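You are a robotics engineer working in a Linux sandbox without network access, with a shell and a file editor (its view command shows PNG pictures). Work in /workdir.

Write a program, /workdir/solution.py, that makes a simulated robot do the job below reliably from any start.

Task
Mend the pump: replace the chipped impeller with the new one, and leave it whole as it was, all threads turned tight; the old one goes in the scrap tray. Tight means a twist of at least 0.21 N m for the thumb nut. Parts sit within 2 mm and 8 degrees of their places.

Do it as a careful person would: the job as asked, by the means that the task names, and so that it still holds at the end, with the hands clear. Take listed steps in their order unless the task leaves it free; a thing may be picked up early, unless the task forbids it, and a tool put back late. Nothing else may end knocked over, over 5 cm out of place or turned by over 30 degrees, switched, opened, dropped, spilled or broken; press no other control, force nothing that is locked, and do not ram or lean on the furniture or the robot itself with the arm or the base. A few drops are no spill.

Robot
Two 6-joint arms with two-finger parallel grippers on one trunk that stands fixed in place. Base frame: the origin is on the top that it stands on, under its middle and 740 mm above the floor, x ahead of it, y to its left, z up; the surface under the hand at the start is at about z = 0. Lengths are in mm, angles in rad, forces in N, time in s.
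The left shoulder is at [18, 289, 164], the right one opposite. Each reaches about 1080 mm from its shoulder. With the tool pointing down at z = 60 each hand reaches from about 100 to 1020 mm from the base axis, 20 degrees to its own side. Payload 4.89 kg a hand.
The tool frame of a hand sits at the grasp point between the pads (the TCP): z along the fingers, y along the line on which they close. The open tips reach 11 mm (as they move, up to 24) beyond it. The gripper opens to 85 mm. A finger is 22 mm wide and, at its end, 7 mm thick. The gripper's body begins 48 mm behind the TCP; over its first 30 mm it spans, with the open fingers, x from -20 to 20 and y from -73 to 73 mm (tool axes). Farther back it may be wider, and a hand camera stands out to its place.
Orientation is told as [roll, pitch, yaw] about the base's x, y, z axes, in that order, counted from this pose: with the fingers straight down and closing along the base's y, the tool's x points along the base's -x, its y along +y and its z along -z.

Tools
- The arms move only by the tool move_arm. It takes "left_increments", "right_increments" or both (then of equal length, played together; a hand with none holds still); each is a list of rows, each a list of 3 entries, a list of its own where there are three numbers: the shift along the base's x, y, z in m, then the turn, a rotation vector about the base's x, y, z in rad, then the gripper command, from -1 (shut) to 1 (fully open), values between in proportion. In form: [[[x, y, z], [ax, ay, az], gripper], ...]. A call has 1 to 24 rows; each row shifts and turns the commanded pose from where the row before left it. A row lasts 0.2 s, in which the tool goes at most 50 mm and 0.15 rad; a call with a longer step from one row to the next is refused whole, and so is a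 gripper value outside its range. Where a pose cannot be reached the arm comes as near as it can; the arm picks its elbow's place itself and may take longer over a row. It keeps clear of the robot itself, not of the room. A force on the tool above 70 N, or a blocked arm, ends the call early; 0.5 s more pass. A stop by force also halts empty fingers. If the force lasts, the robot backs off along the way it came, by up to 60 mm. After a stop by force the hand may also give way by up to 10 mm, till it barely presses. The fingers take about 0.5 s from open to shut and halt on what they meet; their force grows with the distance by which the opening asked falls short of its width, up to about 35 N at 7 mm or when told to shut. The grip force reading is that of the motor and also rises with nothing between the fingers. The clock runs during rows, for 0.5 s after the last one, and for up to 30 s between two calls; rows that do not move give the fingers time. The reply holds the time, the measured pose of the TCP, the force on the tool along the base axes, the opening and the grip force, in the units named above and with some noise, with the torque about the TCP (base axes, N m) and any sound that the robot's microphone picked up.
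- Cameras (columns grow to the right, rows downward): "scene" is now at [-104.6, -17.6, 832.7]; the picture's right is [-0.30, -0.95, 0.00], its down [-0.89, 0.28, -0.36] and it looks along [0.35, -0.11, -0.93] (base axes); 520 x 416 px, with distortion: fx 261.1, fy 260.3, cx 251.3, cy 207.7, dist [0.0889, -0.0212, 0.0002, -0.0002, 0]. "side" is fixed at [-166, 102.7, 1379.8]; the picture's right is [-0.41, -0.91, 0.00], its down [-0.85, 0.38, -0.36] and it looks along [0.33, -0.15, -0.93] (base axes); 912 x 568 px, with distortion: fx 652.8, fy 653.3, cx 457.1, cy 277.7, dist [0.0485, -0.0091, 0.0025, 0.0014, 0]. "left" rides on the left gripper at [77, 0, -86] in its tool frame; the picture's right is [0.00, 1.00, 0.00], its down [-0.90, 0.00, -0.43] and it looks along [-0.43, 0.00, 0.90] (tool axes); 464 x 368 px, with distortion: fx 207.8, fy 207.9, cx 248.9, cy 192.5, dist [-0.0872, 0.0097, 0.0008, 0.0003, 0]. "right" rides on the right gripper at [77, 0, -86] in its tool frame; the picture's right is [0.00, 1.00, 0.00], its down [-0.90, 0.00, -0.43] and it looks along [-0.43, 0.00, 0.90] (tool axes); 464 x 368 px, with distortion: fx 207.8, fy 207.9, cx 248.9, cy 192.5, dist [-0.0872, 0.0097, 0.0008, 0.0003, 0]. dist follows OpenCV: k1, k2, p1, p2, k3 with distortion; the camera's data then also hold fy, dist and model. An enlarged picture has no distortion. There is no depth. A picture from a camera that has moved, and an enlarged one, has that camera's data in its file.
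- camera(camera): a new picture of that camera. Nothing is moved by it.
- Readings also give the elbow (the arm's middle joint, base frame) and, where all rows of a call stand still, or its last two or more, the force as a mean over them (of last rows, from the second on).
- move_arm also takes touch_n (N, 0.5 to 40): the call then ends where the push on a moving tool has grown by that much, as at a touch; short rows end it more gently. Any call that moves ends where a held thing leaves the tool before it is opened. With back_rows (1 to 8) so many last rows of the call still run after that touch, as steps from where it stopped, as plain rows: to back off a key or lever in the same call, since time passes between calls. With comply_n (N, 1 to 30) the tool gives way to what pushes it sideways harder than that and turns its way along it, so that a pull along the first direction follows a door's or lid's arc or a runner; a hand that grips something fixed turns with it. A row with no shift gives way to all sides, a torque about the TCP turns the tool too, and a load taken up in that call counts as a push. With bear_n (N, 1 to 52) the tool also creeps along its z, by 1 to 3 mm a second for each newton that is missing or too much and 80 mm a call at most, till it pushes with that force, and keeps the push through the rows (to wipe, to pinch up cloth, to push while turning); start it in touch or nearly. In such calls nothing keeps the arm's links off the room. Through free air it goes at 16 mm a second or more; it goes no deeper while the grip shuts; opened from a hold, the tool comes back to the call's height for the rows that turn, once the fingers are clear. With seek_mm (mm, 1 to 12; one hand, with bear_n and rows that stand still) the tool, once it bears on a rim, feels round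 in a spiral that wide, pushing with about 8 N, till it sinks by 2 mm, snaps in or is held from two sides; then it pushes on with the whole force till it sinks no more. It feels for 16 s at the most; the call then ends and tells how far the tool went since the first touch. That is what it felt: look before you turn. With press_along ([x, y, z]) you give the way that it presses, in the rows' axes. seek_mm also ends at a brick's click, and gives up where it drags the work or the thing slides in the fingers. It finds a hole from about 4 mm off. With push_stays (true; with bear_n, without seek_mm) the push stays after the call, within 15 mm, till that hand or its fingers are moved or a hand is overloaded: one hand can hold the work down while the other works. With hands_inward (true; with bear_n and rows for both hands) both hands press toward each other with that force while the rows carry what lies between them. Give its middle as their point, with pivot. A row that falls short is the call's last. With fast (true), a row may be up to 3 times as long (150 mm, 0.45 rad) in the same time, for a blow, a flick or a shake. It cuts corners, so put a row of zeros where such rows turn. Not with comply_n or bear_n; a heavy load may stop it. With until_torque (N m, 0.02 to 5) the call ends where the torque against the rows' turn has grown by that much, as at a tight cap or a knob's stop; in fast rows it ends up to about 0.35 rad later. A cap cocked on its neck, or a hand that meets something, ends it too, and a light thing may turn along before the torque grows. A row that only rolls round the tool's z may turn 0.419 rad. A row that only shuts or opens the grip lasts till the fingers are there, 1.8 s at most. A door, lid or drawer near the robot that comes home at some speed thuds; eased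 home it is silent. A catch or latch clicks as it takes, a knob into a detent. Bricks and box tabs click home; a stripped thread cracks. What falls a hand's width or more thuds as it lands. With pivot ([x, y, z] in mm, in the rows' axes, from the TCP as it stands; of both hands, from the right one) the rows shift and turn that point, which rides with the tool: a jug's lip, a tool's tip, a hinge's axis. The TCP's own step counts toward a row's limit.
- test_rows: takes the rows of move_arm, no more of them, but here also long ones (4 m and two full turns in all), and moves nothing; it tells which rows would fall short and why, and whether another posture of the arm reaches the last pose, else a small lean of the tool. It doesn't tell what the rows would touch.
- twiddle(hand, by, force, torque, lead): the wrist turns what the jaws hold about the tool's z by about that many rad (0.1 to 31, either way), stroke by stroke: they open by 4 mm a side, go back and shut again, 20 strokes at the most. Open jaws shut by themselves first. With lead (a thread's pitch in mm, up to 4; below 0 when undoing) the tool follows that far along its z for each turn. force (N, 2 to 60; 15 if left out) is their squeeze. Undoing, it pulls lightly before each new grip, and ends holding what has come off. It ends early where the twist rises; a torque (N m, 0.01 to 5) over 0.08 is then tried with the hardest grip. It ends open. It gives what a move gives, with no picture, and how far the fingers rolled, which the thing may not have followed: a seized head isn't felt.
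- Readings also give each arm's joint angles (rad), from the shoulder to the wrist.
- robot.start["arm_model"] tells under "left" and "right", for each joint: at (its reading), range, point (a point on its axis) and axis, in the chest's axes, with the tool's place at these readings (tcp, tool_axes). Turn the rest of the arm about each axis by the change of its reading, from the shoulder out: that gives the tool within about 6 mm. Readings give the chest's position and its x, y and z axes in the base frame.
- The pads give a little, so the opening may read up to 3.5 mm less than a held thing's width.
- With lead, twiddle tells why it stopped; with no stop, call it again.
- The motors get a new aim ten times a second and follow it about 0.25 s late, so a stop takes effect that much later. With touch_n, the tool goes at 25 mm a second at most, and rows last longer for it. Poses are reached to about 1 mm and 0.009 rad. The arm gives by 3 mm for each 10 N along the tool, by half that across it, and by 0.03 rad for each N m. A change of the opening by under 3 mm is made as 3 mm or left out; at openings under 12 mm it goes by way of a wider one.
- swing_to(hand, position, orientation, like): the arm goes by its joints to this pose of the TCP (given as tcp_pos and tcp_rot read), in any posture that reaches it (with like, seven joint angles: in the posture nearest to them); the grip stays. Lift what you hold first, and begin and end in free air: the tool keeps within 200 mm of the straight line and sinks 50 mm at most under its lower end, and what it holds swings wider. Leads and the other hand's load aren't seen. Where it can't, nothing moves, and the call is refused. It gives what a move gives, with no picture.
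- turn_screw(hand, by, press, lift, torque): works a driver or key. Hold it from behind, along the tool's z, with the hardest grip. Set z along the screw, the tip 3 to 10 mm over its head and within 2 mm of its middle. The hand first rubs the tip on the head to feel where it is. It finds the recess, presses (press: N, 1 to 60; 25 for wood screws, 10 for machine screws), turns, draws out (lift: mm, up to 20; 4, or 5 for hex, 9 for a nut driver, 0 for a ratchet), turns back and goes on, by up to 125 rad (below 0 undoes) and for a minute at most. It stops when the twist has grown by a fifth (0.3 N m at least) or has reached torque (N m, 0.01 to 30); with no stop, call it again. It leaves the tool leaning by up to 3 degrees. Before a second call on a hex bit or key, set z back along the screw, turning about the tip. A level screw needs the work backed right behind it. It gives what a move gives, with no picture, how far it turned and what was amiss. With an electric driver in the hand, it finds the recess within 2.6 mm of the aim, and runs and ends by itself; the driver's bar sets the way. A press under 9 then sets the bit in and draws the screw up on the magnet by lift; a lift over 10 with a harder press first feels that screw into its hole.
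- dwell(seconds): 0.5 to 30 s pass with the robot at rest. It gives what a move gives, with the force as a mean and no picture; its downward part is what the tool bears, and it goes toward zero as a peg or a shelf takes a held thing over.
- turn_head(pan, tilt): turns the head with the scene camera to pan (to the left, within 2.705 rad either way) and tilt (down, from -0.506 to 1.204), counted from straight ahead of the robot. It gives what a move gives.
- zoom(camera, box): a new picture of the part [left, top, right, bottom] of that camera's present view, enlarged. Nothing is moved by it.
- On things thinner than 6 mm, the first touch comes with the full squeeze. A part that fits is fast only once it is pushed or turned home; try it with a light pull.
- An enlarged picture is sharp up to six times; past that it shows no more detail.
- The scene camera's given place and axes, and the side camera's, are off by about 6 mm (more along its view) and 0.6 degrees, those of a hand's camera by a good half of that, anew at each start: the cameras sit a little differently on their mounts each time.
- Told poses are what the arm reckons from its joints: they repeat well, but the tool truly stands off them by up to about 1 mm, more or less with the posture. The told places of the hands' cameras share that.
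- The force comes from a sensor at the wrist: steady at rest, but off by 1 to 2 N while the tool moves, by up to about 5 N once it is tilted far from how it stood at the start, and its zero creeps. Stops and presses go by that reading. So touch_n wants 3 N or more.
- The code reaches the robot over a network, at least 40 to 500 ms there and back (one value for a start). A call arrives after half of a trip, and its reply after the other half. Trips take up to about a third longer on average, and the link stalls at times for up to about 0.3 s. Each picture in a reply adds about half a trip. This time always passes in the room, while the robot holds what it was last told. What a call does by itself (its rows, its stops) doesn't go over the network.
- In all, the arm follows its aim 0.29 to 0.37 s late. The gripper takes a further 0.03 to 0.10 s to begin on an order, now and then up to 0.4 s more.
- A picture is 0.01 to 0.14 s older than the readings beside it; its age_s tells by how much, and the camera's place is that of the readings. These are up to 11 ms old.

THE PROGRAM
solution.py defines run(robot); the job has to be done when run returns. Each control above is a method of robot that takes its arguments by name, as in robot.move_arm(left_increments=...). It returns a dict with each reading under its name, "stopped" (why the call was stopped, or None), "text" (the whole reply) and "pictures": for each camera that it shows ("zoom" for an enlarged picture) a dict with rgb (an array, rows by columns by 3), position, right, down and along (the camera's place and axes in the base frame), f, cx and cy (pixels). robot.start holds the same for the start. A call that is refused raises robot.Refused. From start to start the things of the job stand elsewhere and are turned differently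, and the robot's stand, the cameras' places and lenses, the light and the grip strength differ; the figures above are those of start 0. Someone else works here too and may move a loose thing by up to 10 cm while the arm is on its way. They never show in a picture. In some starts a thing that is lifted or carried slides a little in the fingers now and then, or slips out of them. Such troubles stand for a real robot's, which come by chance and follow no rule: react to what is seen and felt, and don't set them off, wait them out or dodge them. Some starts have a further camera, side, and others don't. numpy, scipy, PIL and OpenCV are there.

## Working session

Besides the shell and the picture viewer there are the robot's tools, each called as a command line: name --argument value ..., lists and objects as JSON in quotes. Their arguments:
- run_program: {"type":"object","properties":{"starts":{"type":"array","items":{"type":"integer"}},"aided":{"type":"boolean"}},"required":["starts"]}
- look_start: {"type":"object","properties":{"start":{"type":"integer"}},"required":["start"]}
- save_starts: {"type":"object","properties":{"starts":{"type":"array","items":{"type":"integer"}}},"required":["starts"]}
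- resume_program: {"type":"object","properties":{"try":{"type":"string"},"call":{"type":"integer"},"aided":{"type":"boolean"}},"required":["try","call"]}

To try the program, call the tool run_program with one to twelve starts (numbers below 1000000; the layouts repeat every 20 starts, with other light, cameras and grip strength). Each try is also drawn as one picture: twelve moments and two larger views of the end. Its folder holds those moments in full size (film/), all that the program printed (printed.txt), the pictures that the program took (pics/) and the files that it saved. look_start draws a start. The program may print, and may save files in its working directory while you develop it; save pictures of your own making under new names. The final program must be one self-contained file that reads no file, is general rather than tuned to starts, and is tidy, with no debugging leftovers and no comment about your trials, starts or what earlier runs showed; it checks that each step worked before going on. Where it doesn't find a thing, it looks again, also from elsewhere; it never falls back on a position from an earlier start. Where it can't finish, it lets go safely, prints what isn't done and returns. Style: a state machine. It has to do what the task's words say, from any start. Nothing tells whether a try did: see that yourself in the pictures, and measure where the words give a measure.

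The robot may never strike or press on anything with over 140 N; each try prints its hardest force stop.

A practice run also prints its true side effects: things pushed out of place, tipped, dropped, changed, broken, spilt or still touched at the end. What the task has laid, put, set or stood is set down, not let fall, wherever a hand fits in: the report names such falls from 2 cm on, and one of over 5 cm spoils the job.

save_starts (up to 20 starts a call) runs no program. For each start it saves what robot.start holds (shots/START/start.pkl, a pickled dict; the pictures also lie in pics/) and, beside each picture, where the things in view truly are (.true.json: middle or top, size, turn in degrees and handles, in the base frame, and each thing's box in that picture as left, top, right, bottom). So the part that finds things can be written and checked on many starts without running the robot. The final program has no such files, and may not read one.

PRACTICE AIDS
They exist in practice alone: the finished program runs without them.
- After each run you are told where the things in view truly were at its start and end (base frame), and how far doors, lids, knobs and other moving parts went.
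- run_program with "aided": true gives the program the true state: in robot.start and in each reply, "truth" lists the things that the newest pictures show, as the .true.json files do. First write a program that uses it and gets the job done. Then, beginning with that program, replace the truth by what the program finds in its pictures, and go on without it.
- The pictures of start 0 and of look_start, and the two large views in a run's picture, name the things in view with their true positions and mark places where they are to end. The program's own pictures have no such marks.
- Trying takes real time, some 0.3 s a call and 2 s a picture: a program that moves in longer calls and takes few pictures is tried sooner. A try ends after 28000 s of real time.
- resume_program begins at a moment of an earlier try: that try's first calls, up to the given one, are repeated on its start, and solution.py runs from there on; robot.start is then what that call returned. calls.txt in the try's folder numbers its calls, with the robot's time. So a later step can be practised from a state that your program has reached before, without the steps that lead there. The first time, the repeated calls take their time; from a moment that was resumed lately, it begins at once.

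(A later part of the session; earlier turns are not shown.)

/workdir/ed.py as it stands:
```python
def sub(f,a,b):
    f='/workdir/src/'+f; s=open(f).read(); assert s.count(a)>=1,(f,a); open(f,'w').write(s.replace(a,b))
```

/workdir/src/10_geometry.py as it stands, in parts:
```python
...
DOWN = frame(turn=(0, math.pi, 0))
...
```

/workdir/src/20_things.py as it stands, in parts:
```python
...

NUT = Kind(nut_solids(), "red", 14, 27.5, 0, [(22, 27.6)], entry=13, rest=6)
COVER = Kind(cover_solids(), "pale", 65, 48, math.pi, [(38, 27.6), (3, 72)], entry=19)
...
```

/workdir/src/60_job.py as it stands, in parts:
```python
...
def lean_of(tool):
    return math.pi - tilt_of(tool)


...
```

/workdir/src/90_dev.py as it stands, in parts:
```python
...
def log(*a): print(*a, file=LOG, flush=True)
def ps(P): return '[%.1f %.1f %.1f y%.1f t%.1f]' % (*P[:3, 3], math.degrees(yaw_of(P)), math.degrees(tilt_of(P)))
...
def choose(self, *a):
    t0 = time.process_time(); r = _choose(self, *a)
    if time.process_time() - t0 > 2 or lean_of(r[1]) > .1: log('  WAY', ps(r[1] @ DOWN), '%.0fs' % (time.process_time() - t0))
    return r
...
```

```bash
cd /workdir && head -c 29000 src/60_job.py
```

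```text
# ---------------------------------------------------------------------------
# The job
# ---------------------------------------------------------------------------

CRUISE = 195  # a height of the TCP that clears the pump with any part in the fingers
PAD = 15  # how far beyond the TCP the pads hold a part
PAD_SPOTS = [(0, PAD), (4, 18), (-4, 18), (7, 20), (-7, 20), (8.5, 21), (-8.5, 21)]  # out to the pads' corners
PLAY = 10  # how much wider than a part the fingers open, at the least
ROOMY = 8  # the clearance that the hand should have
LINK_RADIUS = 60
ELBOW_ROOM = 100  # how far the elbow may stand out towards the wall beside it
MOST_LEAN = 1.25  # of the tool
LEAD = 1.0  # of the nuts' thread
STROKE_RISE = LEAD * ROLL_LIMIT / math.pi
NUT_GRIP, NUT_WIDTH = NUT.grips[0][0] + PAD, NUT.grips[0][1]
TIGHT = 0.3  # N m
MOST_ATTEMPTS = 16  # at one step
VIEWPOINTS = [tool_at((260, 30), 400, 0), tool_at((320, 200), 370, 0), tool_at((340, -110), 400, 0),
              tool_at((200, -60), 400, math.pi / 2), tool_at((330, 60), 400, math.pi)]
EIGHTHS = [k * math.pi / 4 for k in (0, 1, -1, 2, -2, 3, -3, 4)]
PITCHES = sorted(np.arange(-24, 25) / 8, key=abs)

# How far a part may be from its guess (shifts, turns) when it stands, is on its seat, or is held.
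STANDING_SPREAD = (5, 5, 0.05, 0.001, 0.001, 0.2)
SEATED_SPREAD = (0.1, 0.3, 5, 0.01, 0.01, 0.2)
HELD_SPREAD = (5, 5, 3, 0.002, 0.1, 0.1)


class State(Enum):
    SURVEY = auto()
    CALIBRATE = auto()
    LOCATE = auto()
    GRASP = auto()
    UNSCREW = auto()
    LIFT = auto()
    SET_DOWN = auto()
    SEAT = auto()
    TIGHTEN = auto()
    GAUGE = auto()
    ADVANCE = auto()
    RECOVER = auto()
    LEAVE = auto()
    END = auto()


@dataclass
class Way:
    """A pose for the hand, the pose from which it comes in, and how wide its fingers are then."""
    pose: np.ndarray
    approach: np.ndarray
    width: float = FULL_OPENING
    play: float = PLAY

    @property
    def opening(self):
        return min(self.width + self.play, FULL_OPENING)

    @property
    def stops(self):
        return at_least(self.approach, CRUISE), self.approach, self.pose


def lean_of(tool):
    return math.pi - tilt_of(tool)


def above_bench(tool, opening):
    corners = np.vstack([solid.corners for solid in finger_solids(opening) + HAND_CAMERA])
    return lean_of(tool) <= MOST_LEAN and apply(tool, corners)[:, 2].min() > 1.5


class Job:
    """The state machine: each state is the method of its name, and returns the next state."""

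    def __init__(self, robot):
        self.robot = robot
        self.hand, self.idle_hand = Hand(robot, "right"), Hand(robot, "left")
        self.eye = Eye(self.hand)
        self.body = [(MAST, frame())] + [(ARM_FOOT, standing(hand.base)) for hand in (self.hand, self.idle_hand)]
        self.pump = self.tray = self.leaflet = self.wood = None
        self.first_views = {}
        self.held = None  # the pose of the part in the tool frame
        self.held_true = False  # whether it is held well enough to be fitted
        nuts = [Part(f"{side} thumb nut", NUT, frame((0, y, NUT_SEAT))) for side, y in zip(("right", "left"), STUDS)]
        cover = Part("cover", COVER, frame((0, 0, COVER_SEAT)))
        strainer = Part("strainer", STRAINER, frame((0, 0, STRAINER_SEAT)))
        old = Part("chipped impeller", OLD_IMPELLER, frame((0, 0, IMPELLER_SEAT)))
        new = Part("new impeller", NEW_IMPELLER, old.seat, Place.BENCH)
        self.parts = [*nuts, cover, strainer, old, new]
        self.steps = ([(part, Place.BENCH) for part in (new, *nuts, cover, strainer)] + [(old, Place.TRAY)]
                      + [(part, Place.PUMP) for part in (new, strainer, cover, *nuts)])
        self.attempts = 0

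    def run(self):
        state = State.SURVEY
        while state is not State.END:
            try:
                state = getattr(self, state.name.lower())()
            except (Trouble, self.robot.Refused) as trouble:
                print(f"{state.name}: {trouble}")
                self.attempts += 1
                state = State.END if state is State.LEAVE else State.RECOVER
            if self.attempts > MOST_ATTEMPTS and state in (State.RECOVER, State.LOCATE):
                state = State.LEAVE
        for part, goal in self.steps:
            print(f"Not done: the {part.name} is still to be put {goal.value}.")

    @property
    def part(self):
        return self.steps[0][0] if self.steps else None

    @property
    def goal(self):
        return self.steps[0][1]

    # --- Moving about -------------------------------------------------------

    def other_parts(self):
        return [(part.kind.solids, part.pose) for part in self.parts if part is not self.part and part.pose is not None]

    def things(self):
        """All that is known to stand about, but for the present part, as (solids, pose)."""
        things = [(PUMP_BODY, self.pump), (ROOM_WALLS, self.pump), (TRAY_WALLS, self.tray), (LEAFLET_TENT, self.leaflet)]
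        return [thing for thing in things if thing[1] is not None] + self.other_parts()

    def room_at(self, pose, opening):
        """The clearance of hand and arm at a pose."""
        hand = [(finger_solids(opening) + HAND_CAMERA, pose)]
        joints = self.hand.joints_at(pose)
        links = np.vstack([np.linspace(a, b, 6) for a, b in zip(joints, joints[1:])])
        if links[:, 2].min() < LINK_RADIUS + 15 or self.hand.base[1] - joints[0, 1] > ELBOW_ROOM:
            return -1
        things = self.things()
        return min(clearance(hand, things + self.body), distances(links, things).min() - LINK_RADIUS)

    def choose(self, ways):
        """The first of these ways that is roomy and in reach, or else the least cramped."""
        hand, cramped = self.hand, []
        for way in ways:
            if max(abs(hand.roll_at(pose)) for pose in way.stops) > ROLL_LIMIT:
                continue
            room = ROOMY
            for pose in (way.pose, (way.pose + way.approach) / 2, *np.linspace(*way.stops[:2], 4)):
                room = min(room, self.room_at(pose, way.opening)) if room > 1 else room
            if room == ROOMY and hand.reaches(*way.stops):
                return way
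            if 1 < room < ROOMY:
                cramped.append((round(room), way))
        for _, way in sorted(cramped, key=lambda option: -option[0]):
            if hand.reaches(*way.stops):
                return way
        raise Trouble(f"there is no way in for the hand, for the {self.part.name}")

    def travel(self, pose):
        """Up, across and down to a pose."""
        hand = self.hand
        for level in (CRUISE, 280, 370):
            start, end = at_least(hand.aim, level), at_least(pose, level)
            if self.pump is not None and all(self.room_at(step, FULL_OPENING) > 0 for step in hand.path(start, end, 12)):
                break
        for waypoint in (start, end, pose):
            if not np.allclose(inverse(hand.aim) @ waypoint, np.eye(4), atol=np.array([0.01, 0.01, 0.01, 1])):
                hand.fly(waypoint)

    def rise(self):
        if self.hand.aim[2, 3] < CRUISE - 1:
            self.hand.fly(at_least(self.hand.aim, CRUISE))

    def hover_over(self, spot, away_from=()):
        """Brings the camera to where it has a clear view of a spot, and not the same as in earlier views."""
        poses = [leaning(standing(spot), yaw, pitch, CRUISE / math.cos(pitch))
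                 for pitch in (0, -0.25, 0.25, -0.5, 0.5) for yaw in EIGHTHS]
        marks = spot + patch((-10, 10), (-10, 10), 0, 3)

        def flaws(pose):
            eye = (pose @ self.eye.mount)[:3, 3]
            hidden = hidden_by(WHOLE_PUMP, self.pump, marks, eye).sum() if spot[2] < IMPELLER_SEAT else 0
            return hidden + 10 * sum(apart(eye, view.eye) < 120 for view in away_from)

        self.travel(self.choose(Way(pose, pose) for pose in sorted(poses, key=flaws)).pose)

    # --- Looking ------------------------------------------------------------

    def overview(self, number):
        """A wide view of the bench with its colours; tray and leaflet are found anew in it."""
        self.travel(VIEWPOINTS[number])
        view = self.eye.wide(self.body)
        self.first_views.setdefault(number, view)
        if self.wood is None:
            self.wood = np.median(view.tone[:view.size[1] // 2].reshape(-1, 3), axis=0)
        masks = colour_masks(view, self.wood)
        leaflet, tray = find_large(view, masks, LEAFLET_LOOKS, 0.7), find_large(view, masks, TRAY_LOOKS, 1.6)
        self.leaflet = self.leaflet if leaflet is None else leaflet
        self.tray = self.tray if tray is None else tray
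        view.blockers += [] if self.leaflet is None else [(LEAFLET_TENT, self.leaflet)]
        return view, masks

    def find_tray(self):
        """Finds the tray anew, since someone may have moved it."""
        before = self.tray
        self.hover_over(before[:3, 3])
        view = self.eye.wide([(self.part.kind.solids, self.hand.pose @ self.held)] if self.hand.holding else [])
        tray = find_large(view, colour_masks(view, self.wood), TRAY_LOOKS, 1.6)
        self.tray = before if tray is None else tray
        for number in range(len(VIEWPOINTS)):
            if self.tray is before:
                self.overview(number)
        if self.tray is before:
            raise Trouble("cannot find the scrap tray")

    def floor_at(self, spot):
        for pose, extent, floor in ((self.tray, (60, 50), TRAY_FLOOR), (self.pump, (55, 80), PLATE_TOP)):
            if np.all(np.abs(apply(inverse(pose), spot)[:2]) < extent):
                return floor
        return 0

    def place_of(self, pose):
        spot, seat = pose[:3, 3], (self.pump @ self.part.seat)[:3, 3]
        if tilt_of(pose) > 0.1:
            return Place.ASTRAY
        if apart(spot, seat) < 2.5 and abs(spot[2] - seat[2]) < self.part.kind.entry + 3:
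            return Place.PUMP
        if spot[2] > self.floor_at(spot) + 3:
            return Place.ASTRAY
        return {0: Place.BENCH, TRAY_FLOOR: Place.TRAY, PLATE_TOP: Place.ASTRAY}[self.floor_at(spot)]

    def likely_spots(self):
        """Where the middle of the part may be: where it was left, then wherever wide views show its like."""
        part, kind, evidence = self.part, self.part.kind, []
        last = None if part.pose is None else apply(part.pose, (0, 0, kind.height / 2))
        seat = apply(self.pump @ part.seat, (0, 0, kind.height / 2 + kind.entry / 2))
        if part.place is not Place.LIFTED and last is not None:
            yield last
        elif part.place is Place.LIFTED and apart(last, seat) < 30:
            yield seat
        near = np.arange(-90, 91, 4)
        spots = apply(self.pump, np.vstack([grid(np.arange(-280, 400, 4), np.arange(-500, 501, 4), [kind.height / 2]),
                                            grid(near, near, np.arange(30, 135, 12))]))
        for number in range(len(VIEWPOINTS)):
            view, masks = self.overview(number)
            view.blockers += self.other_parts() + [(PUMP_BODY, self.pump)] * (last is None)
            changed = view.changed_since(self.first_views[number]) | (view is self.first_views[number])
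            evidence.append((view, (masks[kind.colour] & masks["edged"]) * np.where(changed, 1, 0.4)))
            if number in (2, 4):
                yield from find_small(evidence, spots, 0.7 * min(kind.radius, 36))

    def has_colour(self, view, pose):
        covered = view.outline(self.part.kind.solids, pose)
        return np.sum(colour_masks(view, self.wood)[self.part.kind.colour] & covered) > 0.25 * np.sum(covered)

    def sight(self, spot, least_share):
        """The part's pose if one picture from here shows it upright about this spot, else None."""
        part, kind = self.part, self.part.kind
        seat, turned = self.pump @ part.seat, 0 if part.pose is None else yaw_of(part.pose)
        if apart(spot, seat[:3, 3]) < 10 and spot[2] > seat[2, 3]:
            view = self.eye.zoom(apply(seat, (0, 0, 15)), kind.radius + 15)
            guesses = [raised(seat, rise) for rise in range(0, 16, 3)]
            pose, proof = recognise(view, kind.solids, guesses, SEATED_SPREAD, 0)
        else:
            view = self.eye.zoom(spot, kind.radius + 25, self.things())
            yaws = turned + np.arange(-kind.period / 2, kind.period / 2 + 1e-6, 2.5 / kind.radius)
            guesses = [standing(spot, self.floor_at(spot), yaw) for yaw in yaws]
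            pose, proof = recognise(view, kind.solids, guesses, STANDING_SPREAD, 14)
        if proof.share < least_share or not self.has_colour(view, pose):
            return None
        return pose if kind.period else pose @ frame(turn=(0, 0, turned - yaw_of(pose)))

    def examine(self, spot):
        """The part's pose if pictures from here and from another side show it lying about this spot, else None."""
        kind = self.part.kind
        views = [self.eye.zoom(spot, kind.radius + 30, self.things())]
        self.hover_over(spot, away_from=views)
        views.append(self.eye.zoom(spot, kind.radius + 30, self.things()))
        masks = [colour_masks(view, self.wood)[kind.colour] for view in views]
        floors = [0, TRAY_FLOOR, PLATE_TOP] if spot[2] < 35 else []
        pose, proof = recognise_fallen(views, masks, kind, spot, floors)
        return pose if proof.share > 0.5 and any(self.has_colour(view, pose) for view in views) else None

    def check_hold(self):
        """Measures how the part now sits in the fingers; tells whether that could be seen."""
        kind, believed = self.part.kind, DOWN @ self.held
        view = self.eye.zoom(apply(self.hand.pose @ self.held, (0, 0, 15)), kind.radius + 12)
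        view.pose, view.blockers = DOWN @ inverse(self.hand.pose) @ view.pose, [(finger_solids(self.hand.width), DOWN)]
        for pitches in ((0,), (0, -0.15, 0.15, -0.3, 0.3)):
            guesses = [frame((0, 0, -PAD), (0, pitch, 0)) @ raised(believed, PAD) @ frame(turn=(0, 0, spin))
                       for pitch in pitches for spin in ((0, -0.1, 0.1) if kind.period else (0,))]
            pose, proof = recognise(view, kind.solids, guesses, HELD_SPREAD, 8)
            if proof.share > 0.7:
                break
        if proof.share < 0.5:
            return False
        if not kind.period:
            pose = pose @ frame(turn=(0, 0, turn_of(inverse(pose) @ believed)[2]))
        points = wireframe(kind.solids)
        moved = np.linalg.norm(view.pixels(apply(pose, points)) - view.pixels(apply(believed, points)), axis=1)
        if kind.period or moved.mean() > 0.6 * view.scale(believed[:3, 3]):
            self.held = inverse(DOWN) @ pose
        return True

    # --- Handling -----------------------------------------------------------

    def close_on_part(self, width):
        self.hand.grip(0)
        if abs(self.hand.width - width) > 3.5:
            raise Trouble(f"the fingers missed the {self.part.name}")
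        self.held = inverse(self.hand.pose) @ self.part.pose
        self.held[1, 3] = 0

    def grasps(self):
        """Ways to take the part, those most along its axis first."""
        part, kind, pose = self.part, self.part.kind, self.part.pose
        pitches, grips, holds = PITCHES, kind.grips[:1], PAD_SPOTS[:1]
        yaws = sorted(EIGHTHS, key=lambda yaw: abs(wrap(yaw + yaw_of(pose))) + 5 * abs(wrap(yaw, kind.period or 1e-3)))
        if part.place is Place.PUMP:
            pose, pitches = standing(pose[:3, 3], pose[2, 3], yaw_of(pose)), (0,)
        elif tilt_of(pose) > 0.1:
            level = math.atan2(pose[2, 1], pose[2, 0])
            yaws = [level + half + off for off in (0, 0.3, -0.3, 0.8, -0.8, 1.5) for half in (0, math.pi)]
            pitches, holds = sorted(PITCHES, key=lambda pitch: abs(pitch - 0.2)), PAD_SPOTS
            grips = kind.grips if tilt_of(pose) > 1 else grips
        for pitch, (height, width), yaw, (across, along) in product(pitches, grips, yaws, holds):
            tool = leaning(pose @ frame((0, 0, height)), yaw, pitch, along) @ frame((across, 0, 0))
            if above_bench(tool, width) and clearance([(finger_solids(width + 4), tool)], [(kind.solids, pose)]) > 0:
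                yield Way(tool, backed(tool, 30), width, PLAY + 6 * (part.place is Place.BENCH))

    def reach_nut(self, roll):
        hand, nut = self.hand, self.part
        pose = hand.rolled(tool_at((self.pump @ nut.seat)[:3, 3], nut.pose[2, 3] + NUT_GRIP, 0), roll)
        hand.opening = NUT_WIDTH + PLAY
        self.travel(raised(pose, 16))
        if hand.feel(pose, pace=4, force=4):
            raise Trouble(f"the fingers met something on the way to the {nut.name}")
        return pose

    def stroke(self, pose, roll, **options):
        return self.hand.move(self.hand.rolled(pose, roll), swing=0.41, **options)

    def wind_back(self, pose, roll):
        self.hand.grip(NUT_WIDTH + PLAY)
        self.hand.trim(0.5)
        self.stroke(pose, roll)
        self.hand.trim(0.25)

    def free_spots(self):
        """Places on the bench with room round them, those near the pump first."""
        spots = grid(np.arange(120, 461, 20), np.arange(-160, 281, 20), [4.0])
        spots = spots[distances(spots, self.things() + self.body) > self.part.kind.radius + 40]
        return sorted(spots, key=lambda spot: apart(spot, self.pump[:3, 3]))

    def landings(self, spots):
        """Ways to set the held part on one of these spots, those that leave it most upright first."""
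        grip = inverse(self.held)
        grip = frame(turn=(0, 0, -yaw_of(grip))) @ grip
        for tilt in PITCHES:
            tool = frame(turn=(0, tilt, 0)) @ grip
            tool = resting(self.part.kind.solids, tool @ self.held, 0) @ inverse(self.held)
            if above_bench(tool, self.hand.width):
                for spot, yaw in product(spots, EIGHTHS):
                    pose = standing(spot, self.floor_at(spot), yaw) @ tool
                    yield Way(pose, raised(pose, 55), self.hand.width)

    def let_go(self):
        hand = self.hand
        if not hand.holding:
            raise Trouble(f"the {self.part.name} slipped out of the fingers")
        self.part.pose, self.part.put = hand.pose @ self.held, True
        self.part.place = self.place_of(self.part.pose)
        hand.grip(hand.width + PLAY)
        self.rise()

    # --- States -------------------------------------------------------------

    def survey(self):
        """Swings the idle arm away and finds the pump, the tray and the leaflet."""
        idle = self.idle_hand
        for bearing in (0.5, 1.3, 2.1):
            pose = idle.rolled(standing(idle.base, 0, bearing) @ tool_at((430, 0), 560, 0), 0)
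            if idle.aim[2, 3] < 550 or idle.heading_at(pose) > idle.heading_at(idle.aim) + 0.1:
                idle.fly(pose)
        self.pump = None
        for number in np.roll(range(len(VIEWPOINTS)), -self.attempts):
            view, masks = self.overview(number)
            if self.leaflet is not None and self.tray is not None:
                self.pump = find_large(view, masks, PUMP_LOOKS, 1.6)
                if self.pump is not None:
                    return State.CALIBRATE
        raise Trouble("cannot find all of pump, tray and leaflet")

    def calibrate(self):
        """Views of the pump from several sides give its pose and the camera's true place together."""
        views = []
        for yaw in (math.pi, math.pi / 2, 0):
            poses = [self.pump @ tool_at((0, 0), 175, yaw + more) for more in (0, 0.5, -0.5)]
            self.travel(self.choose(Way(pose, pose) for pose in poses).pose)
            views.append(self.eye.zoom(apply(self.pump, (0, 0, 80)), 70))

        def sights(values):
            for view in views:
                view.pose = view.told @ frame(values[:3], values[3:6])
                yield view, WHOLE_PUMP, rough @ standing(values[6:8], 0, values[8])

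        guesses = [self.pump @ frame(turn=(0, 0, yaw)) for yaw in np.linspace(-0.08, 0.08, 5)]
        apparent = [recognise(view, WHOLE_PUMP, guesses, (5, 5, 5, 0.01, 0.01, 0.1), 16)[0] for view in views[::2]]
        rough = standing(np.mean([apply(pose, (0, 0, 90)) for pose in apparent], axis=0), 0, yaw_of(apparent[1]))
        values, proof = fit_edges(sights, (4, 4, 5, 0.01, 0.01, 0.01, 3, 3, 0.03), (7, 5, 3, 2, 1.2, 0.7, 0.7))
        if proof.share < 0.6:
            raise Trouble("the close views do not show the pump as expected")
        self.eye.correction = frame(values[:3], values[3:6])
        self.pump = rough @ standing(values[6:8], 0, values[8])
        for part in self.parts:
            if part.place is Place.PUMP:
                part.pose = self.pump @ part.seat
        return State.LOCATE

    def locate(self):
        """Finds the part of the present step, and decides from its place what it needs next."""
        part = self.part
        self.hand.opening = FULL_OPENING
        if part.place is Place.TRAY:
            self.find_tray()
        for spot in self.likely_spots():
            self.hover_over(spot)
            pose = self.sight(spot, 0.72)
            pose = self.examine(spot) if pose is None else pose
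            if pose is not None:
                break
        else:
            raise Trouble(f"cannot find the {part.name}")
        part.pose, part.place = pose, self.place_of(pose)
        if part.place is self.goal is Place.BENCH or part.put and part.place is self.goal is Place.TRAY:
            return State.ADVANCE
        if part.put and part.place is self.goal:
            return State.TIGHTEN if part.kind is NUT else State.GAUGE
        self.attempts += 1
        return State.UNSCREW if part.kind is NUT and part.place is Place.PUMP else State.GRASP

    def grasp(self):
        hand, part = self.hand, self.part
        way = self.choose(self.grasps())
        pose, hand.opening = way.pose, way.opening
        self.travel(way.approach)
        if part.place is Place.BENCH:
            now = self.sight(apply(part.pose, (0, 0, part.kind.height / 2)), 0.55)
            if now is None:
                raise Trouble(f"the {part.name} is no longer where it was")
            pose = frame((now - part.pose)[:3, 3]) @ pose
            part.pose = now
            hand.fly(backed(pose, 26))
        if hand.feel(pose, pace=4, force=4):
            raise Trouble(f"the fingers met something on the way to the {part.name}")
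        self.close_on_part(way.width)
        self.held_true = part.place is not Place.ASTRAY and lean_of(pose) < 0.2
        return State.LIFT

    def unscrew(self):
        """Turns the nut by strokes of the wrist until a light pull lifts it."""
        hand = self.hand
        pose = self.reach_nut(ROLL_LIMIT)
        for _ in range(14):
            self.close_on_part(NUT_WIDTH)
            pose = raised(pose, STROKE_RISE)
            self.stroke(pose, -ROLL_LIMIT)
            if pose[2, 3] > NUT_SEAT + NUT_GRIP + NUT.rest - 1:
                if not hand.feel(raised(hand.aim, 6), pace=1.5, force=4):
                    self.held, self.held_true = tool_at((0, 0), NUT_GRIP, 0), True
                    return State.LIFT
                self.stroke(pose, -ROLL_LIMIT)
            self.wind_back(pose, ROLL_LIMIT)
        raise Trouble(f"the {self.part.name} does not come off")

    def lift(self):
        hand, part = self.hand, self.part
        part.place, part.put = Place.LIFTED, False
        if not hand.move(backed(hand.aim, 28), pace=4) or not hand.holding:
            raise Trouble(f"the {part.name} did not come along")
        return State.SEAT if self.goal is Place.PUMP and self.held_true else State.SET_DOWN

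    def set_down(self):
        hand, part = self.hand, self.part
        if self.goal is Place.TRAY and self.held_true:
            self.find_tray()
            spots = apply(self.tray, sorted(patch((-20, 20), (-12, 12), 0, 3), key=np.linalg.norm))
        else:
            spots = self.free_spots()[max(self.attempts - 1, 0)::3]
        way = self.choose(self.landings(spots))
        pose, target = way.pose, way.pose @ self.held
        self.travel(way.approach)
        if self.held_true and self.check_hold():
            pose = target @ inverse(self.held)
            hand.fly(raised(pose, 50))
        if not hand.feel(raised(pose, -10), pace=3) or hand.pose[2, 3] > pose[2, 3] + 8:
            raise Trouble(f"the {part.name} did not touch down where it should")
        self.let_go()
        return State.LOCATE

    def seat(self):
        """Lowers the part onto its seat, feeling round for the way in where it catches."""
        hand, part, kind = self.hand, self.part, self.part.kind
        seat = self.pump @ part.seat
        targets = [seat @ frame(turn=(0, 0, yaw)) for yaw in EIGHTHS if abs(wrap(yaw, kind.period or 1e-3)) < 0.01]
        targets = [target for target in targets if abs(hand.roll_at(target @ inverse(self.held))) < ROLL_LIMIT - 0.1]
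        target = targets[0]
        if kind in (NUT, NEW_IMPELLER):
            target = min(targets, key=lambda target: abs(yaw_of(target @ inverse(self.held))))
        self.travel(raised(target, kind.entry + 22) @ inverse(self.held))
        self.held_true = self.check_hold() and lean_of(self.held) < 0.2
        if not self.held_true:
            return State.SET_DOWN
        pose = target @ inverse(self.held)
        hand.fly(raised(pose, kind.entry + 10))
        hand.feel(raised(pose, kind.rest - 4), pace=2)
        if hand.holding and hand.pose[2, 3] > pose[2, 3] + kind.rest + 2:
            hand.press(30 if kind is NEW_IMPELLER else 8, 6, seek_mm=3)
        if hand.pose[2, 3] > pose[2, 3] + (8 if kind is NEW_IMPELLER else kind.rest + 2.5):
            self.held_true = self.attempts % 3 != 2
            raise Trouble(f"the {part.name} does not go onto its seat")
        self.let_go()
        return State.LOCATE

    def tighten(self):
        """Runs the nut down by strokes of the wrist, then turns it to its torque."""
        hand, nut = self.hand, self.part
        pose = self.reach_nut(-ROLL_LIMIT)
        for _ in range(12):
            self.close_on_part(NUT_WIDTH)
            pose = at_least(raised(pose, -STROKE_RISE), NUT_SEAT + NUT_GRIP - 2)
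            if not self.stroke(pose, ROLL_LIMIT, until_torque=0.15):
                break
            self.wind_back(pose, -ROLL_LIMIT)
        else:
            nut.put = False
            raise Trouble(f"the {nut.name} does not take its thread")
        hand.grip(NUT_WIDTH + PLAY)
        hand.fly(hand.rolled(tool_at(pose[:3, 3], NUT_SEAT + NUT_GRIP, 0), 0))
        hand.read(self.robot.twiddle(hand=hand.side, by=1.5, force=30, torque=TIGHT, lead=LEAD))
        hand.aim = hand.pose
        if "torque asked" not in hand.stopped:
            raise Trouble(f"the {nut.name} did not reach its torque")
        self.rise()
        return State.GAUGE

    def gauge(self):
        """Touches the part's top to prove that it is fully down; the impeller is pressed home first."""
        hand, part, kind = self.hand, self.part, self.part.kind
        opening = 28 if kind is STRAINER else 0
        pose = self.pump @ part.seat @ tool_at((0, 0), kind.height + fingertip(opening), 0)
        hand.grip(opening)
        self.travel(raised(pose, kind.entry + 6))
        if kind is NEW_IMPELLER and hand.feel(raised(pose, -4)):
            hand.press(50, 12)
            hand.move(raised(pose, kind.entry + 3), pace=5)
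        touched = hand.feel(raised(pose, -4))
        proud = hand.pose[2, 3] - pose[2, 3]
        self.rise()
        if not touched or proud > 1.6:
            part.put = False
            raise Trouble(f"the {part.name} is {proud:.1f} mm off its seat")
        return State.ADVANCE

    def advance(self):
        self.steps.pop(0)
        self.attempts = 0
        return State.LOCATE if self.steps else State.LEAVE

    def recover(self):
        """After a trouble: tries again with the part if it is still held, or else gets clear and looks for it."""
        hand, part = self.hand, self.part
        if self.parts[0].pose is None:
            return State.SURVEY
        if part.place is Place.LIFTED and hand.holding:
            return State.LIFT
        if part.place is Place.LIFTED and hand.opening == 0:
            part.pose = hand.pose @ self.held
        if hand.holding:
            hand.grip(hand.width + PLAY)
        if hand.aim[2, 3] < CRUISE - 30:
            hand.move(backed(hand.aim, 30), pace=8)
        self.rise()
        return State.LOCATE

    def leave(self):
        """Puts down what is still held, and takes the hand clear."""
        hand = self.hand
        if hand.holding and self.part.place is Place.LIFTED:
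            self.travel(tool_at(self.free_spots()[0], CRUISE, 0))
            hand.feel(raised(hand.aim, -CRUISE), pace=4)
        if hand.holding:
            hand.grip(hand.width + PLAY)
        self.travel(VIEWPOINTS[0])
        return State.END


def run(robot):
    Job(robot).run()
```

```bash
cd /workdir && python - <<'E'
from ed import sub
sub('90_dev.py', "lean_of(r[1]) > .1: log('  WAY', ps(r[1] @ DOWN)", "lean_of(r.pose) > .1: log('  WAY', ps(r.pose @ DOWN)")
sub('20_things.py', "[(22, 27.6)], entry=13", "[(22, 27.6), (18, 27.6)], entry=13")
E
cat /tmp/t.py; python /tmp/t.py 2>&1 | tail -30; ./build.sh
```

```text
exec(open('/workdir/dev.py').read())
import time
W=recs('data/wide017_3.pkl'); J=jobat(W[-1],3)
for i,tilts in ((0,(67,180)),(2,(118,)),(3,(122,180)),(5,(118,180))):
  for tilt in tilts:
   for xy,h in (((300,200),0),((150,-60),2),((380,0),4)):
    p=J.parts[i]; J.steps=[(p,Place.BENCH)]
    p.pose=resting(p.kind.solids,standing(xy,0,h)@frame(turn=(0,math.radians(tilt),0))@frame(turn=(0,0,.78*(i==5))),0); p.place=J.place_of(p.pose)
    height,width=p.kind.grips[-1 if tilt>143 else 0]; t0=time.time()
    try:
        w=J.choose(J.grasps()); g=w.pose; width=w.width; t1=time.time()
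        J.held=inverse(g)@p.pose; J.hand.width=width
        l=J.choose(J.landings(J.free_spots()[::3])).pose
        print(p.name,tilt,'grasp',width,ps(g@DOWN),'rel %.0f'%math.degrees(lean_of(J.held)),'land',ps(l@DOWN),'part tilt %.0f'%math.degrees(tilt_of(l@J.held)),'%.1f %.1f'%(t1-t0,time.time()-t1))
    except Trouble as e: print(p.name,tilt,e,time.time()-t0)
    p.pose=None
right thumb nut 67 grasp 27.6 [324.6 200.0 35.6 y180.0 t31.2] rel 36 land [140.0 57.4 34.1 y90.0 t35.8] part tilt 0 0.4 0.0
right thumb nut 67 grasp 27.6 [148.4 -41.9 34.9 y-58.5 t18.0] rel 57 land [140.0 60.6 26.9 y90.0 t57.3] part tilt 0 1.1 0.0
right thumb nut 67 grasp 27.6 [365.6 -23.8 34.2 y42.3 t40.1] rel 29 land [140.0 55.7 36.2 y90.0 t28.6] part tilt 0 3.6 0.0
right thumb nut 180 grasp 27.6 [291.6 200.0 28.9 y0.0 t43.9] rel 136 land [160.0 121.5 27.1 y90.0 t35.8] part tilt 100 0.3 0.1
right thumb nut 180 grasp 27.6 [153.5 -67.7 28.9 y114.6 t43.9] rel 136 land [160.0 121.5 27.1 y90.0 t35.8] part tilt 100 0.3 0.1
right thumb nut 180 grasp 27.6 [380.5 -5.7 29.8 y95.0 t36.8] rel 143 land [160.0 122.0 27.6 y90.0 t35.8] part tilt 107 0.6 0.1
cover 118 grasp 27.6 [337.5 200.0 35.1 y-180.0 t24.9] rel 93 land [260.0 244.4 50.4 y90.0 t71.6] part tilt 21 0.5 0.0
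cover 118 grasp 27.6 [139.3 -20.7 37.7 y-73.7 t15.4] rel 122 land [260.0 228.1 66.7 y90.0 t71.6] part tilt 50 1.1 0.1
cover 118 grasp 27.6 [359.7 -31.5 34.4 y57.4 t29.8] rel 93 land [260.0 244.4 50.4 y90.0 t71.6] part tilt 21 0.5 0.0
strainer 122 grasp 60 [310.1 200.0 39.3 y-180.0 t36.1] rel 86 land [148.4 128.4 24.3 y45.0 t57.3] part tilt 29 0.6 0.0
strainer 122 grasp 60 [150.6 -50.7 39.7 y-74.7 t33.1] rel 93 land [140.0 132.8 22.7 y90.0 t64.5] part tilt 29 0.9 0.1
strainer 122 grasp 60 [390.5 -8.0 43.6 y77.8 t47.5] rel 100 land [140.0 140.2 21.7 y90.0 t64.5] part tilt 36 1.0 0.1
strainer 180 grasp 60 [289.6 200.0 31.3 y0.0 t43.9] rel 136 land [149.1 129.1 33.4 y45.0 t71.6] part tilt 64 0.3 0.0
strainer 180 grasp 60 [154.3 -69.5 31.3 y114.6 t43.9] rel 136 land [149.1 129.1 33.4 y45.0 t71.6] part tilt 64 0.3 0.0
strainer 180 grasp 60 [381.3 -15.2 35.2 y-85.0 t65.4] rel 115 land [127.7 132.3 39.8 y-45.0 t43.0] part tilt 72 1.0 0.1
new impeller 118 grasp 44 [310.5 194.6 35.4 y171.7 t42.6] rel 79 land [140.0 53.4 25.7 y90.0 t43.0] part tilt 36 0.3 0.0
new impeller 118 grasp 44 [150.1 -47.2 34.8 y-73.7 t24.0] rel 100 land [140.0 94.4 22.6 y90.0 t71.6] part tilt 29 0.9 0.1
new impeller 118 grasp 44 [384.8 9.6 36.1 y40.9 t22.6] rel 136 land [140.0 58.2 24.1 y90.0 t64.5] part tilt 72 1.5 0.0
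new impeller 180 grasp 44 [288.8 200.0 44.8 y-0.0 t51.1] rel 129 land [140.0 58.4 23.5 y90.0 t64.5] part tilt 64 0.3 0.0
new impeller 180 grasp 44 [154.6 -70.2 44.8 y114.6 t51.1] rel 129 land [140.0 58.4 23.5 y90.0 t64.5] part tilt 64 0.3 0.0
new impeller 180 grasp 44 [380.7 -8.4 47.8 y95.0 t43.9] rel 136 land [140.0 59.8 23.2 y90.0 t64.5] part tilt 72 0.7 0.0
1497 solution.py
```

run_program --starts '[3,4]' --aided true

```text
start 3: the program ran to its end; ended at 762 s after 459 calls; force stops 0; side effects: none; picture: runs/018_start3/film.png
truly, at the start (base frame, mm): new impeller middle [122.0, 56.0, 16.0], turned -86.0 degrees; pump cover middle [263.0, 44.0, 108.0], turned -96.0 degrees; thumb nut middle [269.0, 97.0, 104.0], turned -96.0 degrees; thumb nut middle [257.0, -10.0, 104.0], turned -96.0 degrees; chipped impeller middle [263.0, 44.0, 80.0], turned -96.0 degrees; pump scrap top [321.0, -200.0, 4.0], turned -76.0 degrees; pump leaflet middle [567.0, 113.0, 133.0], turned -84.0 degrees; scrap tray middle [321.0, -200.0, 14.0], turned -76.0 degrees
truly, at the end (base frame, mm): new impeller middle [263.0, 44.0, 79.0], turned -6.0 degrees; pump cover middle [264.0, 44.0, 108.0], turned -96.0 degrees; thumb nut middle [269.0, 97.0, 104.0], turned 151.0 degrees; thumb nut middle [257.0, -10.0, 104.0], turned -100.0 degrees; chipped impeller middle [322.0, -201.0, 20.0], turned -89.0 degrees; pump scrap top [321.0, -200.0, 4.0], turned -76.0 degrees; pump leaflet middle [567.0, 113.0, 133.0], turned -84.0 degrees
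@301 GRASP: the right thumb nut is no longer where it was

start 4: the program ran to its end; ended at 707 s after 423 calls; force stops 0; side effects: none; picture: runs/018_start4/film.png
truly, at the start (base frame, mm): new impeller middle [154.0, 192.0, 16.0], turned -175.0 degrees; fluff strainer middle [311.0, 112.0, 91.0], turned -84.0 degrees; pump cover middle [311.0, 112.0, 108.0], turned -84.0 degrees; thumb nut middle [306.0, 165.0, 104.0], turned -84.0 degrees; thumb nut middle [316.0, 58.0, 104.0], turned -84.0 degrees; chipped impeller middle [311.0, 112.0, 80.0], turned -84.0 degrees; pump scrap top [287.0, -84.0, 4.0], turned -67.0 degrees; pump leaflet middle [567.0, 245.0, 133.0], turned -79.0 degrees; scrap tray middle [287.0, -84.0, 14.0], turned -67.0 degrees
truly, at the end (base frame, mm): new impeller middle [311.0, 112.0, 79.0], turned -175.0 degrees; pump cover middle [312.0, 112.0, 108.0], turned -84.0 degrees; thumb nut middle [306.0, 165.0, 104.0], turned 179.0 degrees; thumb nut middle [316.0, 58.0, 104.0], turned 175.0 degrees; chipped impeller middle [287.0, -85.0, 20.0], turned -90.0 degrees; pump scrap top [287.0, -84.0, 4.0], turned -67.0 degrees; scrap tray middle [287.0, -84.0, 14.0], turned -67.0 degrees
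```

```bash
cd /workdir; grep -v "^    " runs/018_start3/log.txt | cut -c1-170; grep -A12 "^GAUGE" runs/018_start3/log.txt | grep -E "GAUGE|TOUCH|bear" | cut -c1-200
```

```text
SURVEY new impeller BENCH BENCH att 0 t0
CALIBRATE new impeller BENCH BENCH att 0 t15
  SEE 21 new impeller [258.6 48.4 -4.5 y-6.4 t0.2] share 0.87 1s 
  SEE 21 new impeller [267.3 39.6 -4.8 y-6.3 t0.3] share 0.91 0s 
  CAL [262.9 44.0 0.0 y-6.4 t0.0] [ 4.3 -1.2 -6.1] [ 4.7 -2.5  1.4]
LOCATE new impeller BENCH BENCH att 0 t30
  SPOT [123.8  59.7  15.5]
  SEE 31 new impeller [121.4 56.8 -0.0 y3.9 t0.0] share 0.99 0s TRUE err [-0.6  0.8 -0.5] y-86 t0
LOCATE right thumb nut BENCH PUMP att 0 t49
  SEE 34 thumb nut [256.8 -9.7 90.9 y-6.5 t0.0] share 0.90 0s TRUE err [-0.2  0.3  0.6] y-96 t0
UNSCREW right thumb nut BENCH PUMP att 1 t52
SET_DOWN right thumb nut BENCH LIFTED att 1 t127
  HOLD 74 thumb nut [-0.5 0.3 -37.1 y0.1 t0.5] share 0.82 from [0.0 0.0 -37.0 y-0.0 t0.0] 0s TRUE err [-0.2  0.2  0.1] y-100 t0
LOCATE right thumb nut BENCH BENCH att 1 t141
  SEE 81 thumb nut [379.6 100.3 0.0 y90.9 t0.0] share 0.93 0s TRUE err [-0.4  0.3 -0.2] y-100 t0
LOCATE left thumb nut BENCH PUMP att 0 t143
  SEE 84 thumb nut [269.0 97.8 89.2 y-6.4 t0.2] share 0.97 0s TRUE err [-0.1  0.8 -1.1] y-96 t0
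UNSCREW left thumb nut BENCH PUMP att 1 t145
SET_DOWN left thumb nut BENCH LIFTED att 1 t218
  HOLD 120 thumb nut [0.1 0.1 -36.5 y-0.0 t0.6] share 0.91 from [0.0 0.0 -37.0 y-0.0 t0.0] 0s TRUE err [-0.1  0.3 -0.3] y-144 t0
LOCATE left thumb nut BENCH BENCH att 1 t232
  SEE 127 thumb nut [259.7 181.3 0.0 y44.8 t0.0] share 0.97 0s TRUE err [-0.3  0.3 -0.2] y-144 t0
LOCATE cover BENCH PUMP att 0 t234
  SEE 130 cover [262.7 44.1 83.9 y-6.4 t0.2] share 0.84 0s TRUE err [-0.2  0.1 -0.1] y-96 t0
GRASP cover BENCH PUMP att 1 t236
SET_DOWN cover BENCH LIFTED att 1 t245
  HOLD 141 cover [0.6 -0.1 -52.2 y-0.1 t0.4] share 0.90 from [0.4 0.0 -52.1 y0.0 t0.4] 0s TRUE err [-0.  -0.  -0.4] y-90 t0
LOCATE cover BENCH BENCH att 1 t258
  SEE 147 cover [119.4 219.6 -0.0 y0.0 t0.0] share 0.80 1s TRUE err [-0.6 -0.4 -0. ] y-90 t0
LOCATE strainer BENCH PUMP att 0 t258
  SEE 150 strainer [263.1 43.8 80.7 y-6.0 t0.7] share 0.94 0s TRUE err [-0.1 -0.2  0.7] y-96 t0
GRASP strainer BENCH PUMP att 1 t262
SET_DOWN strainer BENCH LIFTED att 1 t271
  HOLD 161 strainer [0.2 -0.1 -32.3 y-0.3 t0.5] share 0.90 from [-0.2 0.0 -30.8 y0.1 t0.8] 0s TRUE err [-0.1  0.1 -0.6] y-90 t0
LOCATE strainer BENCH BENCH att 1 t285
  SEE 168 strainer [320.0 240.0 -0.0 y0.4 t0.0] share 0.96 0s TRUE err [-0.  0. -0.] y-90 t0
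LOCATE chipped impeller TRAY PUMP att 0 t286
  SEE 171 chipped impeller [262.8 43.9 63.1 y-6.5 t0.2] share 0.91 0s TRUE err [-0.1 -0.1 -1.4] y-96 t0
GRASP chipped impeller TRAY PUMP att 1 t289
SET_DOWN chipped impeller TRAY LIFTED att 1 t298
  HOLD 184 chipped impeller [-0.4 -0.0 -40.6 y-0.0 t1.3] share 0.86 from [-0.5 0.0 -41.2 y0.2 t0.5] 0s TRUE err [ 0.5  0.5 -0.6] y-89 t0
LOCATE chipped impeller TRAY TRAY att 1 t313
  SEE 193 chipped impeller [321.4 -201.3 4.0 y0.4 t0.0] share 0.94 0s TRUE err [-0.6 -0.3 -0.5] y-89 t0
LOCATE new impeller PUMP BENCH att 0 t314
  SEE 196 new impeller [121.4 56.9 -0.0 y3.9 t0.0] share 0.99 0s TRUE err [-0.6  0.9 -0.5] y-86 t0
GRASP new impeller PUMP BENCH att 1 t318
  WAY [128.6 57.4 39.2 y3.9 t28.7] 1s
  SEE 200 new impeller [121.7 56.6 -0.0 y3.9 t0.0] share 0.99 0s TRUE err [-0.3  0.6 -0.5] y-86 t0
SET_DOWN new impeller PUMP LIFTED att 1 t330
  WAY [145.3 74.8 39.3 y-45.0 t28.3] 0s
LOCATE new impeller PUMP BENCH att 1 t342
  SEE 214 new impeller [138.8 80.4 -0.0 y-45.3 t0.0] share 1.00 0s TRUE err [-1.2  0.4 -0.5] y-135 t0
GRASP new impeller PUMP BENCH att 2 t344
  SEE 218 new impeller [139.8 79.9 -0.0 y-45.4 t0.0] share 0.91 0s TRUE err [-0.2 -0.1 -0.5] y-135 t0
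SEAT new impeller PUMP LIFTED att 2 t356
  HOLD 226 new impeller [-0.6 0.0 -41.4 y89.7 t1.3] share 0.89 from [0.1 0.0 -41.3 y90.2 t0.2] 0s TRUE err [0.2 0.3 0.2] y-6 t0
LOCATE new impeller PUMP PUMP att 2 t375
  SEE 234 new impeller [262.9 44.3 64.2 y-6.1 t0.2] share 0.92 0s TRUE err [-0.1  0.3 -0.3] y-6 t0
GAUGE new impeller PUMP PUMP att 2 t377
LOCATE strainer PUMP BENCH att 0 t391
  SEE 245 strainer [320.1 239.6 -0.0 y0.4 t0.0] share 0.96 0s TRUE err [ 0.1 -0.4 -0. ] y-90 t0
GRASP strainer PUMP BENCH att 1 t393
  SEE 248 strainer [320.7 239.6 -0.0 y-0.8 t0.0] share 0.96 0s TRUE err [ 0.7 -0.4 -0. ] y-90 t0
SEAT strainer PUMP LIFTED att 1 t402
  HOLD 256 strainer [0.6 0.0 -30.5 y0.2 t0.4] share 0.87 from [0.5 0.0 -30.2 y0.1 t0.3] 0s TRUE err [ 0.1 -0.1 -0.3] y-96 t0
LOCATE strainer PUMP PUMP att 1 t414
  SEE 263 strainer [263.0 44.0 79.4 y-7.4 t0.7] share 0.94 0s TRUE err [-0.1  0.  -0.6] y-96 t0
GAUGE strainer PUMP PUMP att 1 t415
LOCATE cover PUMP BENCH att 0 t423
  SEE 271 cover [119.3 219.9 -0.0 y0.1 t0.0] share 0.81 1s TRUE err [-0.7 -0.1 -0. ] y-90 t0
GRASP cover PUMP BENCH att 1 t425
  SEE 274 cover [119.8 220.1 -0.0 y0.0 t0.0] share 0.86 1s TRUE err [-0.2  0.1 -0. ] y-90 t0
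SEAT cover PUMP LIFTED att 1 t436
  HOLD 282 cover [0.0 0.1 -53.1 y0.2 t0.2] share 0.90 from [-0.2 0.0 -53.4 y0.2 t0.0] 0s TRUE err [ 0.3 -0.   0.3] y-96 t0
LOCATE cover PUMP PUMP att 1 t449
  SEE 289 cover [263.0 44.2 84.1 y-6.4 t0.1] share 0.88 0s TRUE err [0.  0.2 0.1] y-96 t0
GAUGE cover PUMP PUMP att 1 t451
LOCATE right thumb nut PUMP BENCH att 0 t459
  SEE 297 thumb nut [379.6 100.3 0.0 y90.2 t0.0] share 0.97 0s TRUE err [-0.4  0.3 -0.2] y-100 t0
GRASP right thumb nut PUMP BENCH att 1 t461
  SEE 301 thumb nut [394.0 88.8 0.0 y90.2 t0.0] share 0.05 0s TRUE err [ 5.  66.8  1.8] y-72 t67
!!! TROUBLE the right thumb nut is no longer where it was
LOCATE right thumb nut PUMP BENCH att 2 t468
  SEE 306 thumb nut [386.6 93.3 0.0 y90.2 t0.0] share 0.00 0s TRUE err [-2.4 71.3  1.8] y-67 t67
  FALLEN 310 thumb nut [376.8 106.6 13.1 y-0.0 t75.0] share 0.00 spot [379.6 100.3  13.8] 1s TRUE err [ 1.1 84.6  4.6] y-67 t67
  SPOT [386.1  30.1  13.7]
  SEE 319 thumb nut [387.1 21.4 -0.0 y90.2 t0.0] share 0.38 0s TRUE err [-1.9 -0.6  1.7] y-67 t67
  FALLEN 323 thumb nut [388.0 9.7 5.8 y85.7 t66.4] share 0.86 spot [386.1  30.1  13.7] 2s TRUE err [-0.   0.3 -0.7] y-67 t67
GRASP right thumb nut PUMP ASTRAY att 3 t494
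  WAY [390.2 39.7 30.1 y-94.2 t44.9] 0s
SET_DOWN right thumb nut PUMP LIFTED att 3 t507
  WAY [390.2 100.0 36.8 y0.0 t21.4] 0s
LOCATE right thumb nut PUMP BENCH att 3 t520
  SEE 339 thumb nut [380.2 100.2 0.0 y179.9 t0.0] share 0.96 0s TRUE err [-0.8  0.2 -0.2] y11 t0
GRASP right thumb nut PUMP BENCH att 4 t522
  SEE 343 thumb nut [380.4 100.5 0.0 y179.9 t0.0] share 0.95 0s TRUE err [-0.6  0.5 -0.2] y11 t0
SEAT right thumb nut PUMP LIFTED att 4 t534
  HOLD 351 thumb nut [-0.0 -0.3 -37.3 y89.9 t0.4] share 0.97 from [0.2 0.0 -37.1 y89.9 t0.1] 0s TRUE err [-0.1  0.5 -0.2] y-85 t0
LOCATE right thumb nut PUMP PUMP att 4 t545
  SEE 358 thumb nut [256.8 -9.7 96.6 y-6.4 t0.0] share 0.94 0s TRUE err [-0.2  0.3  0.4] y-85 t0
TIGHTEN right thumb nut PUMP PUMP att 4 t546
GAUGE right thumb nut PUMP PUMP att 4 t634
LOCATE left thumb nut PUMP BENCH att 0 t642
  SEE 400 thumb nut [259.3 181.4 0.0 y44.8 t0.0] share 0.94 0s TRUE err [-0.7  0.4 -0.2] y-144 t0
GRASP left thumb nut PUMP BENCH att 1 t644
  SEE 404 thumb nut [259.8 181.3 0.0 y45.7 t0.0] share 0.96 0s TRUE err [-0.2  0.3 -0.2] y-144 t0
SEAT left thumb nut PUMP LIFTED att 1 t654
  HOLD 412 thumb nut [-0.1 -0.3 -37.7 y0.2 t0.4] share 0.94 from [0.1 0.0 -37.1 y0.2 t0.2] 0s TRUE err [ 0.5  0.4 -0.5] y165 t0
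LOCATE left thumb nut PUMP PUMP att 1 t665
  SEE 419 thumb nut [269.0 97.7 95.4 y-6.4 t0.1] share 0.97 0s TRUE err [-0.1  0.7 -0.8] y164 t0
TIGHTEN left thumb nut PUMP PUMP att 1 t666
GAUGE left thumb nut PUMP PUMP att 1 t752
LEAVE att 0 t760
GAUGE new impeller PUMP PUMP att 2 t377
    238 move t384 10 {'touch_n': 3} [262.8, 44.3, 119.3] [0.0, -0.005, -0.112] F [-1.0, 0.2, 1.2] Tz 0.01 w 0.0 32.2 TOUCH 
    239 move t387 12 {'bear_n': 50} [262.9, 44.2, 119.0] [0.0, -0.007, -0.11] F [-8.7, -11.2, 48.6] Tz 0.01 w 0.0 30.0  
    241 move t390 9 {'touch_n': 3} [263.1, 43.9, 119.2] [0.005, 0.003, -0.117] F [-0.7, -0.7, 1.6] Tz 0.0 w 0.0 31.8 TOUCH 
GAUGE strainer PUMP PUMP att 1 t415
    267 move t421 6 {'touch_n': 3} [262.9, 43.8, 126.3] [0.0, 0.0, -0.11] F [-0.8, -0.7, 0.8] Tz 0.0 w 28.1 0.2 TOUCH 
GAUGE cover PUMP PUMP att 1 t451
    293 move t458 12 {'touch_n': 3} [262.9, 43.9, 156.4] [0.0, -0.004, -0.112] F [-1.0, -0.2, 1.3] Tz 0.02 w 0.0 29.7 TOUCH 
GAUGE right thumb nut PUMP PUMP att 4 t634
    396 move t640 10 {'touch_n': 3} [257.0, -9.3, 141.7] [0.0, 0.002, -0.111] F [-1.4, 0.3, 1.7] Tz -0.01 w 0.0 31.4 TOUCH 
GAUGE left thumb nut PUMP PUMP att 1 t752
    457 move t758 10 {'touch_n': 3} [268.6, 97.3, 141.8] [-0.001, 0.0, -0.11] F [-0.6, 0.4, 0.5] Tz 0.01 w 0.0 29.6 TOUCH 
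```

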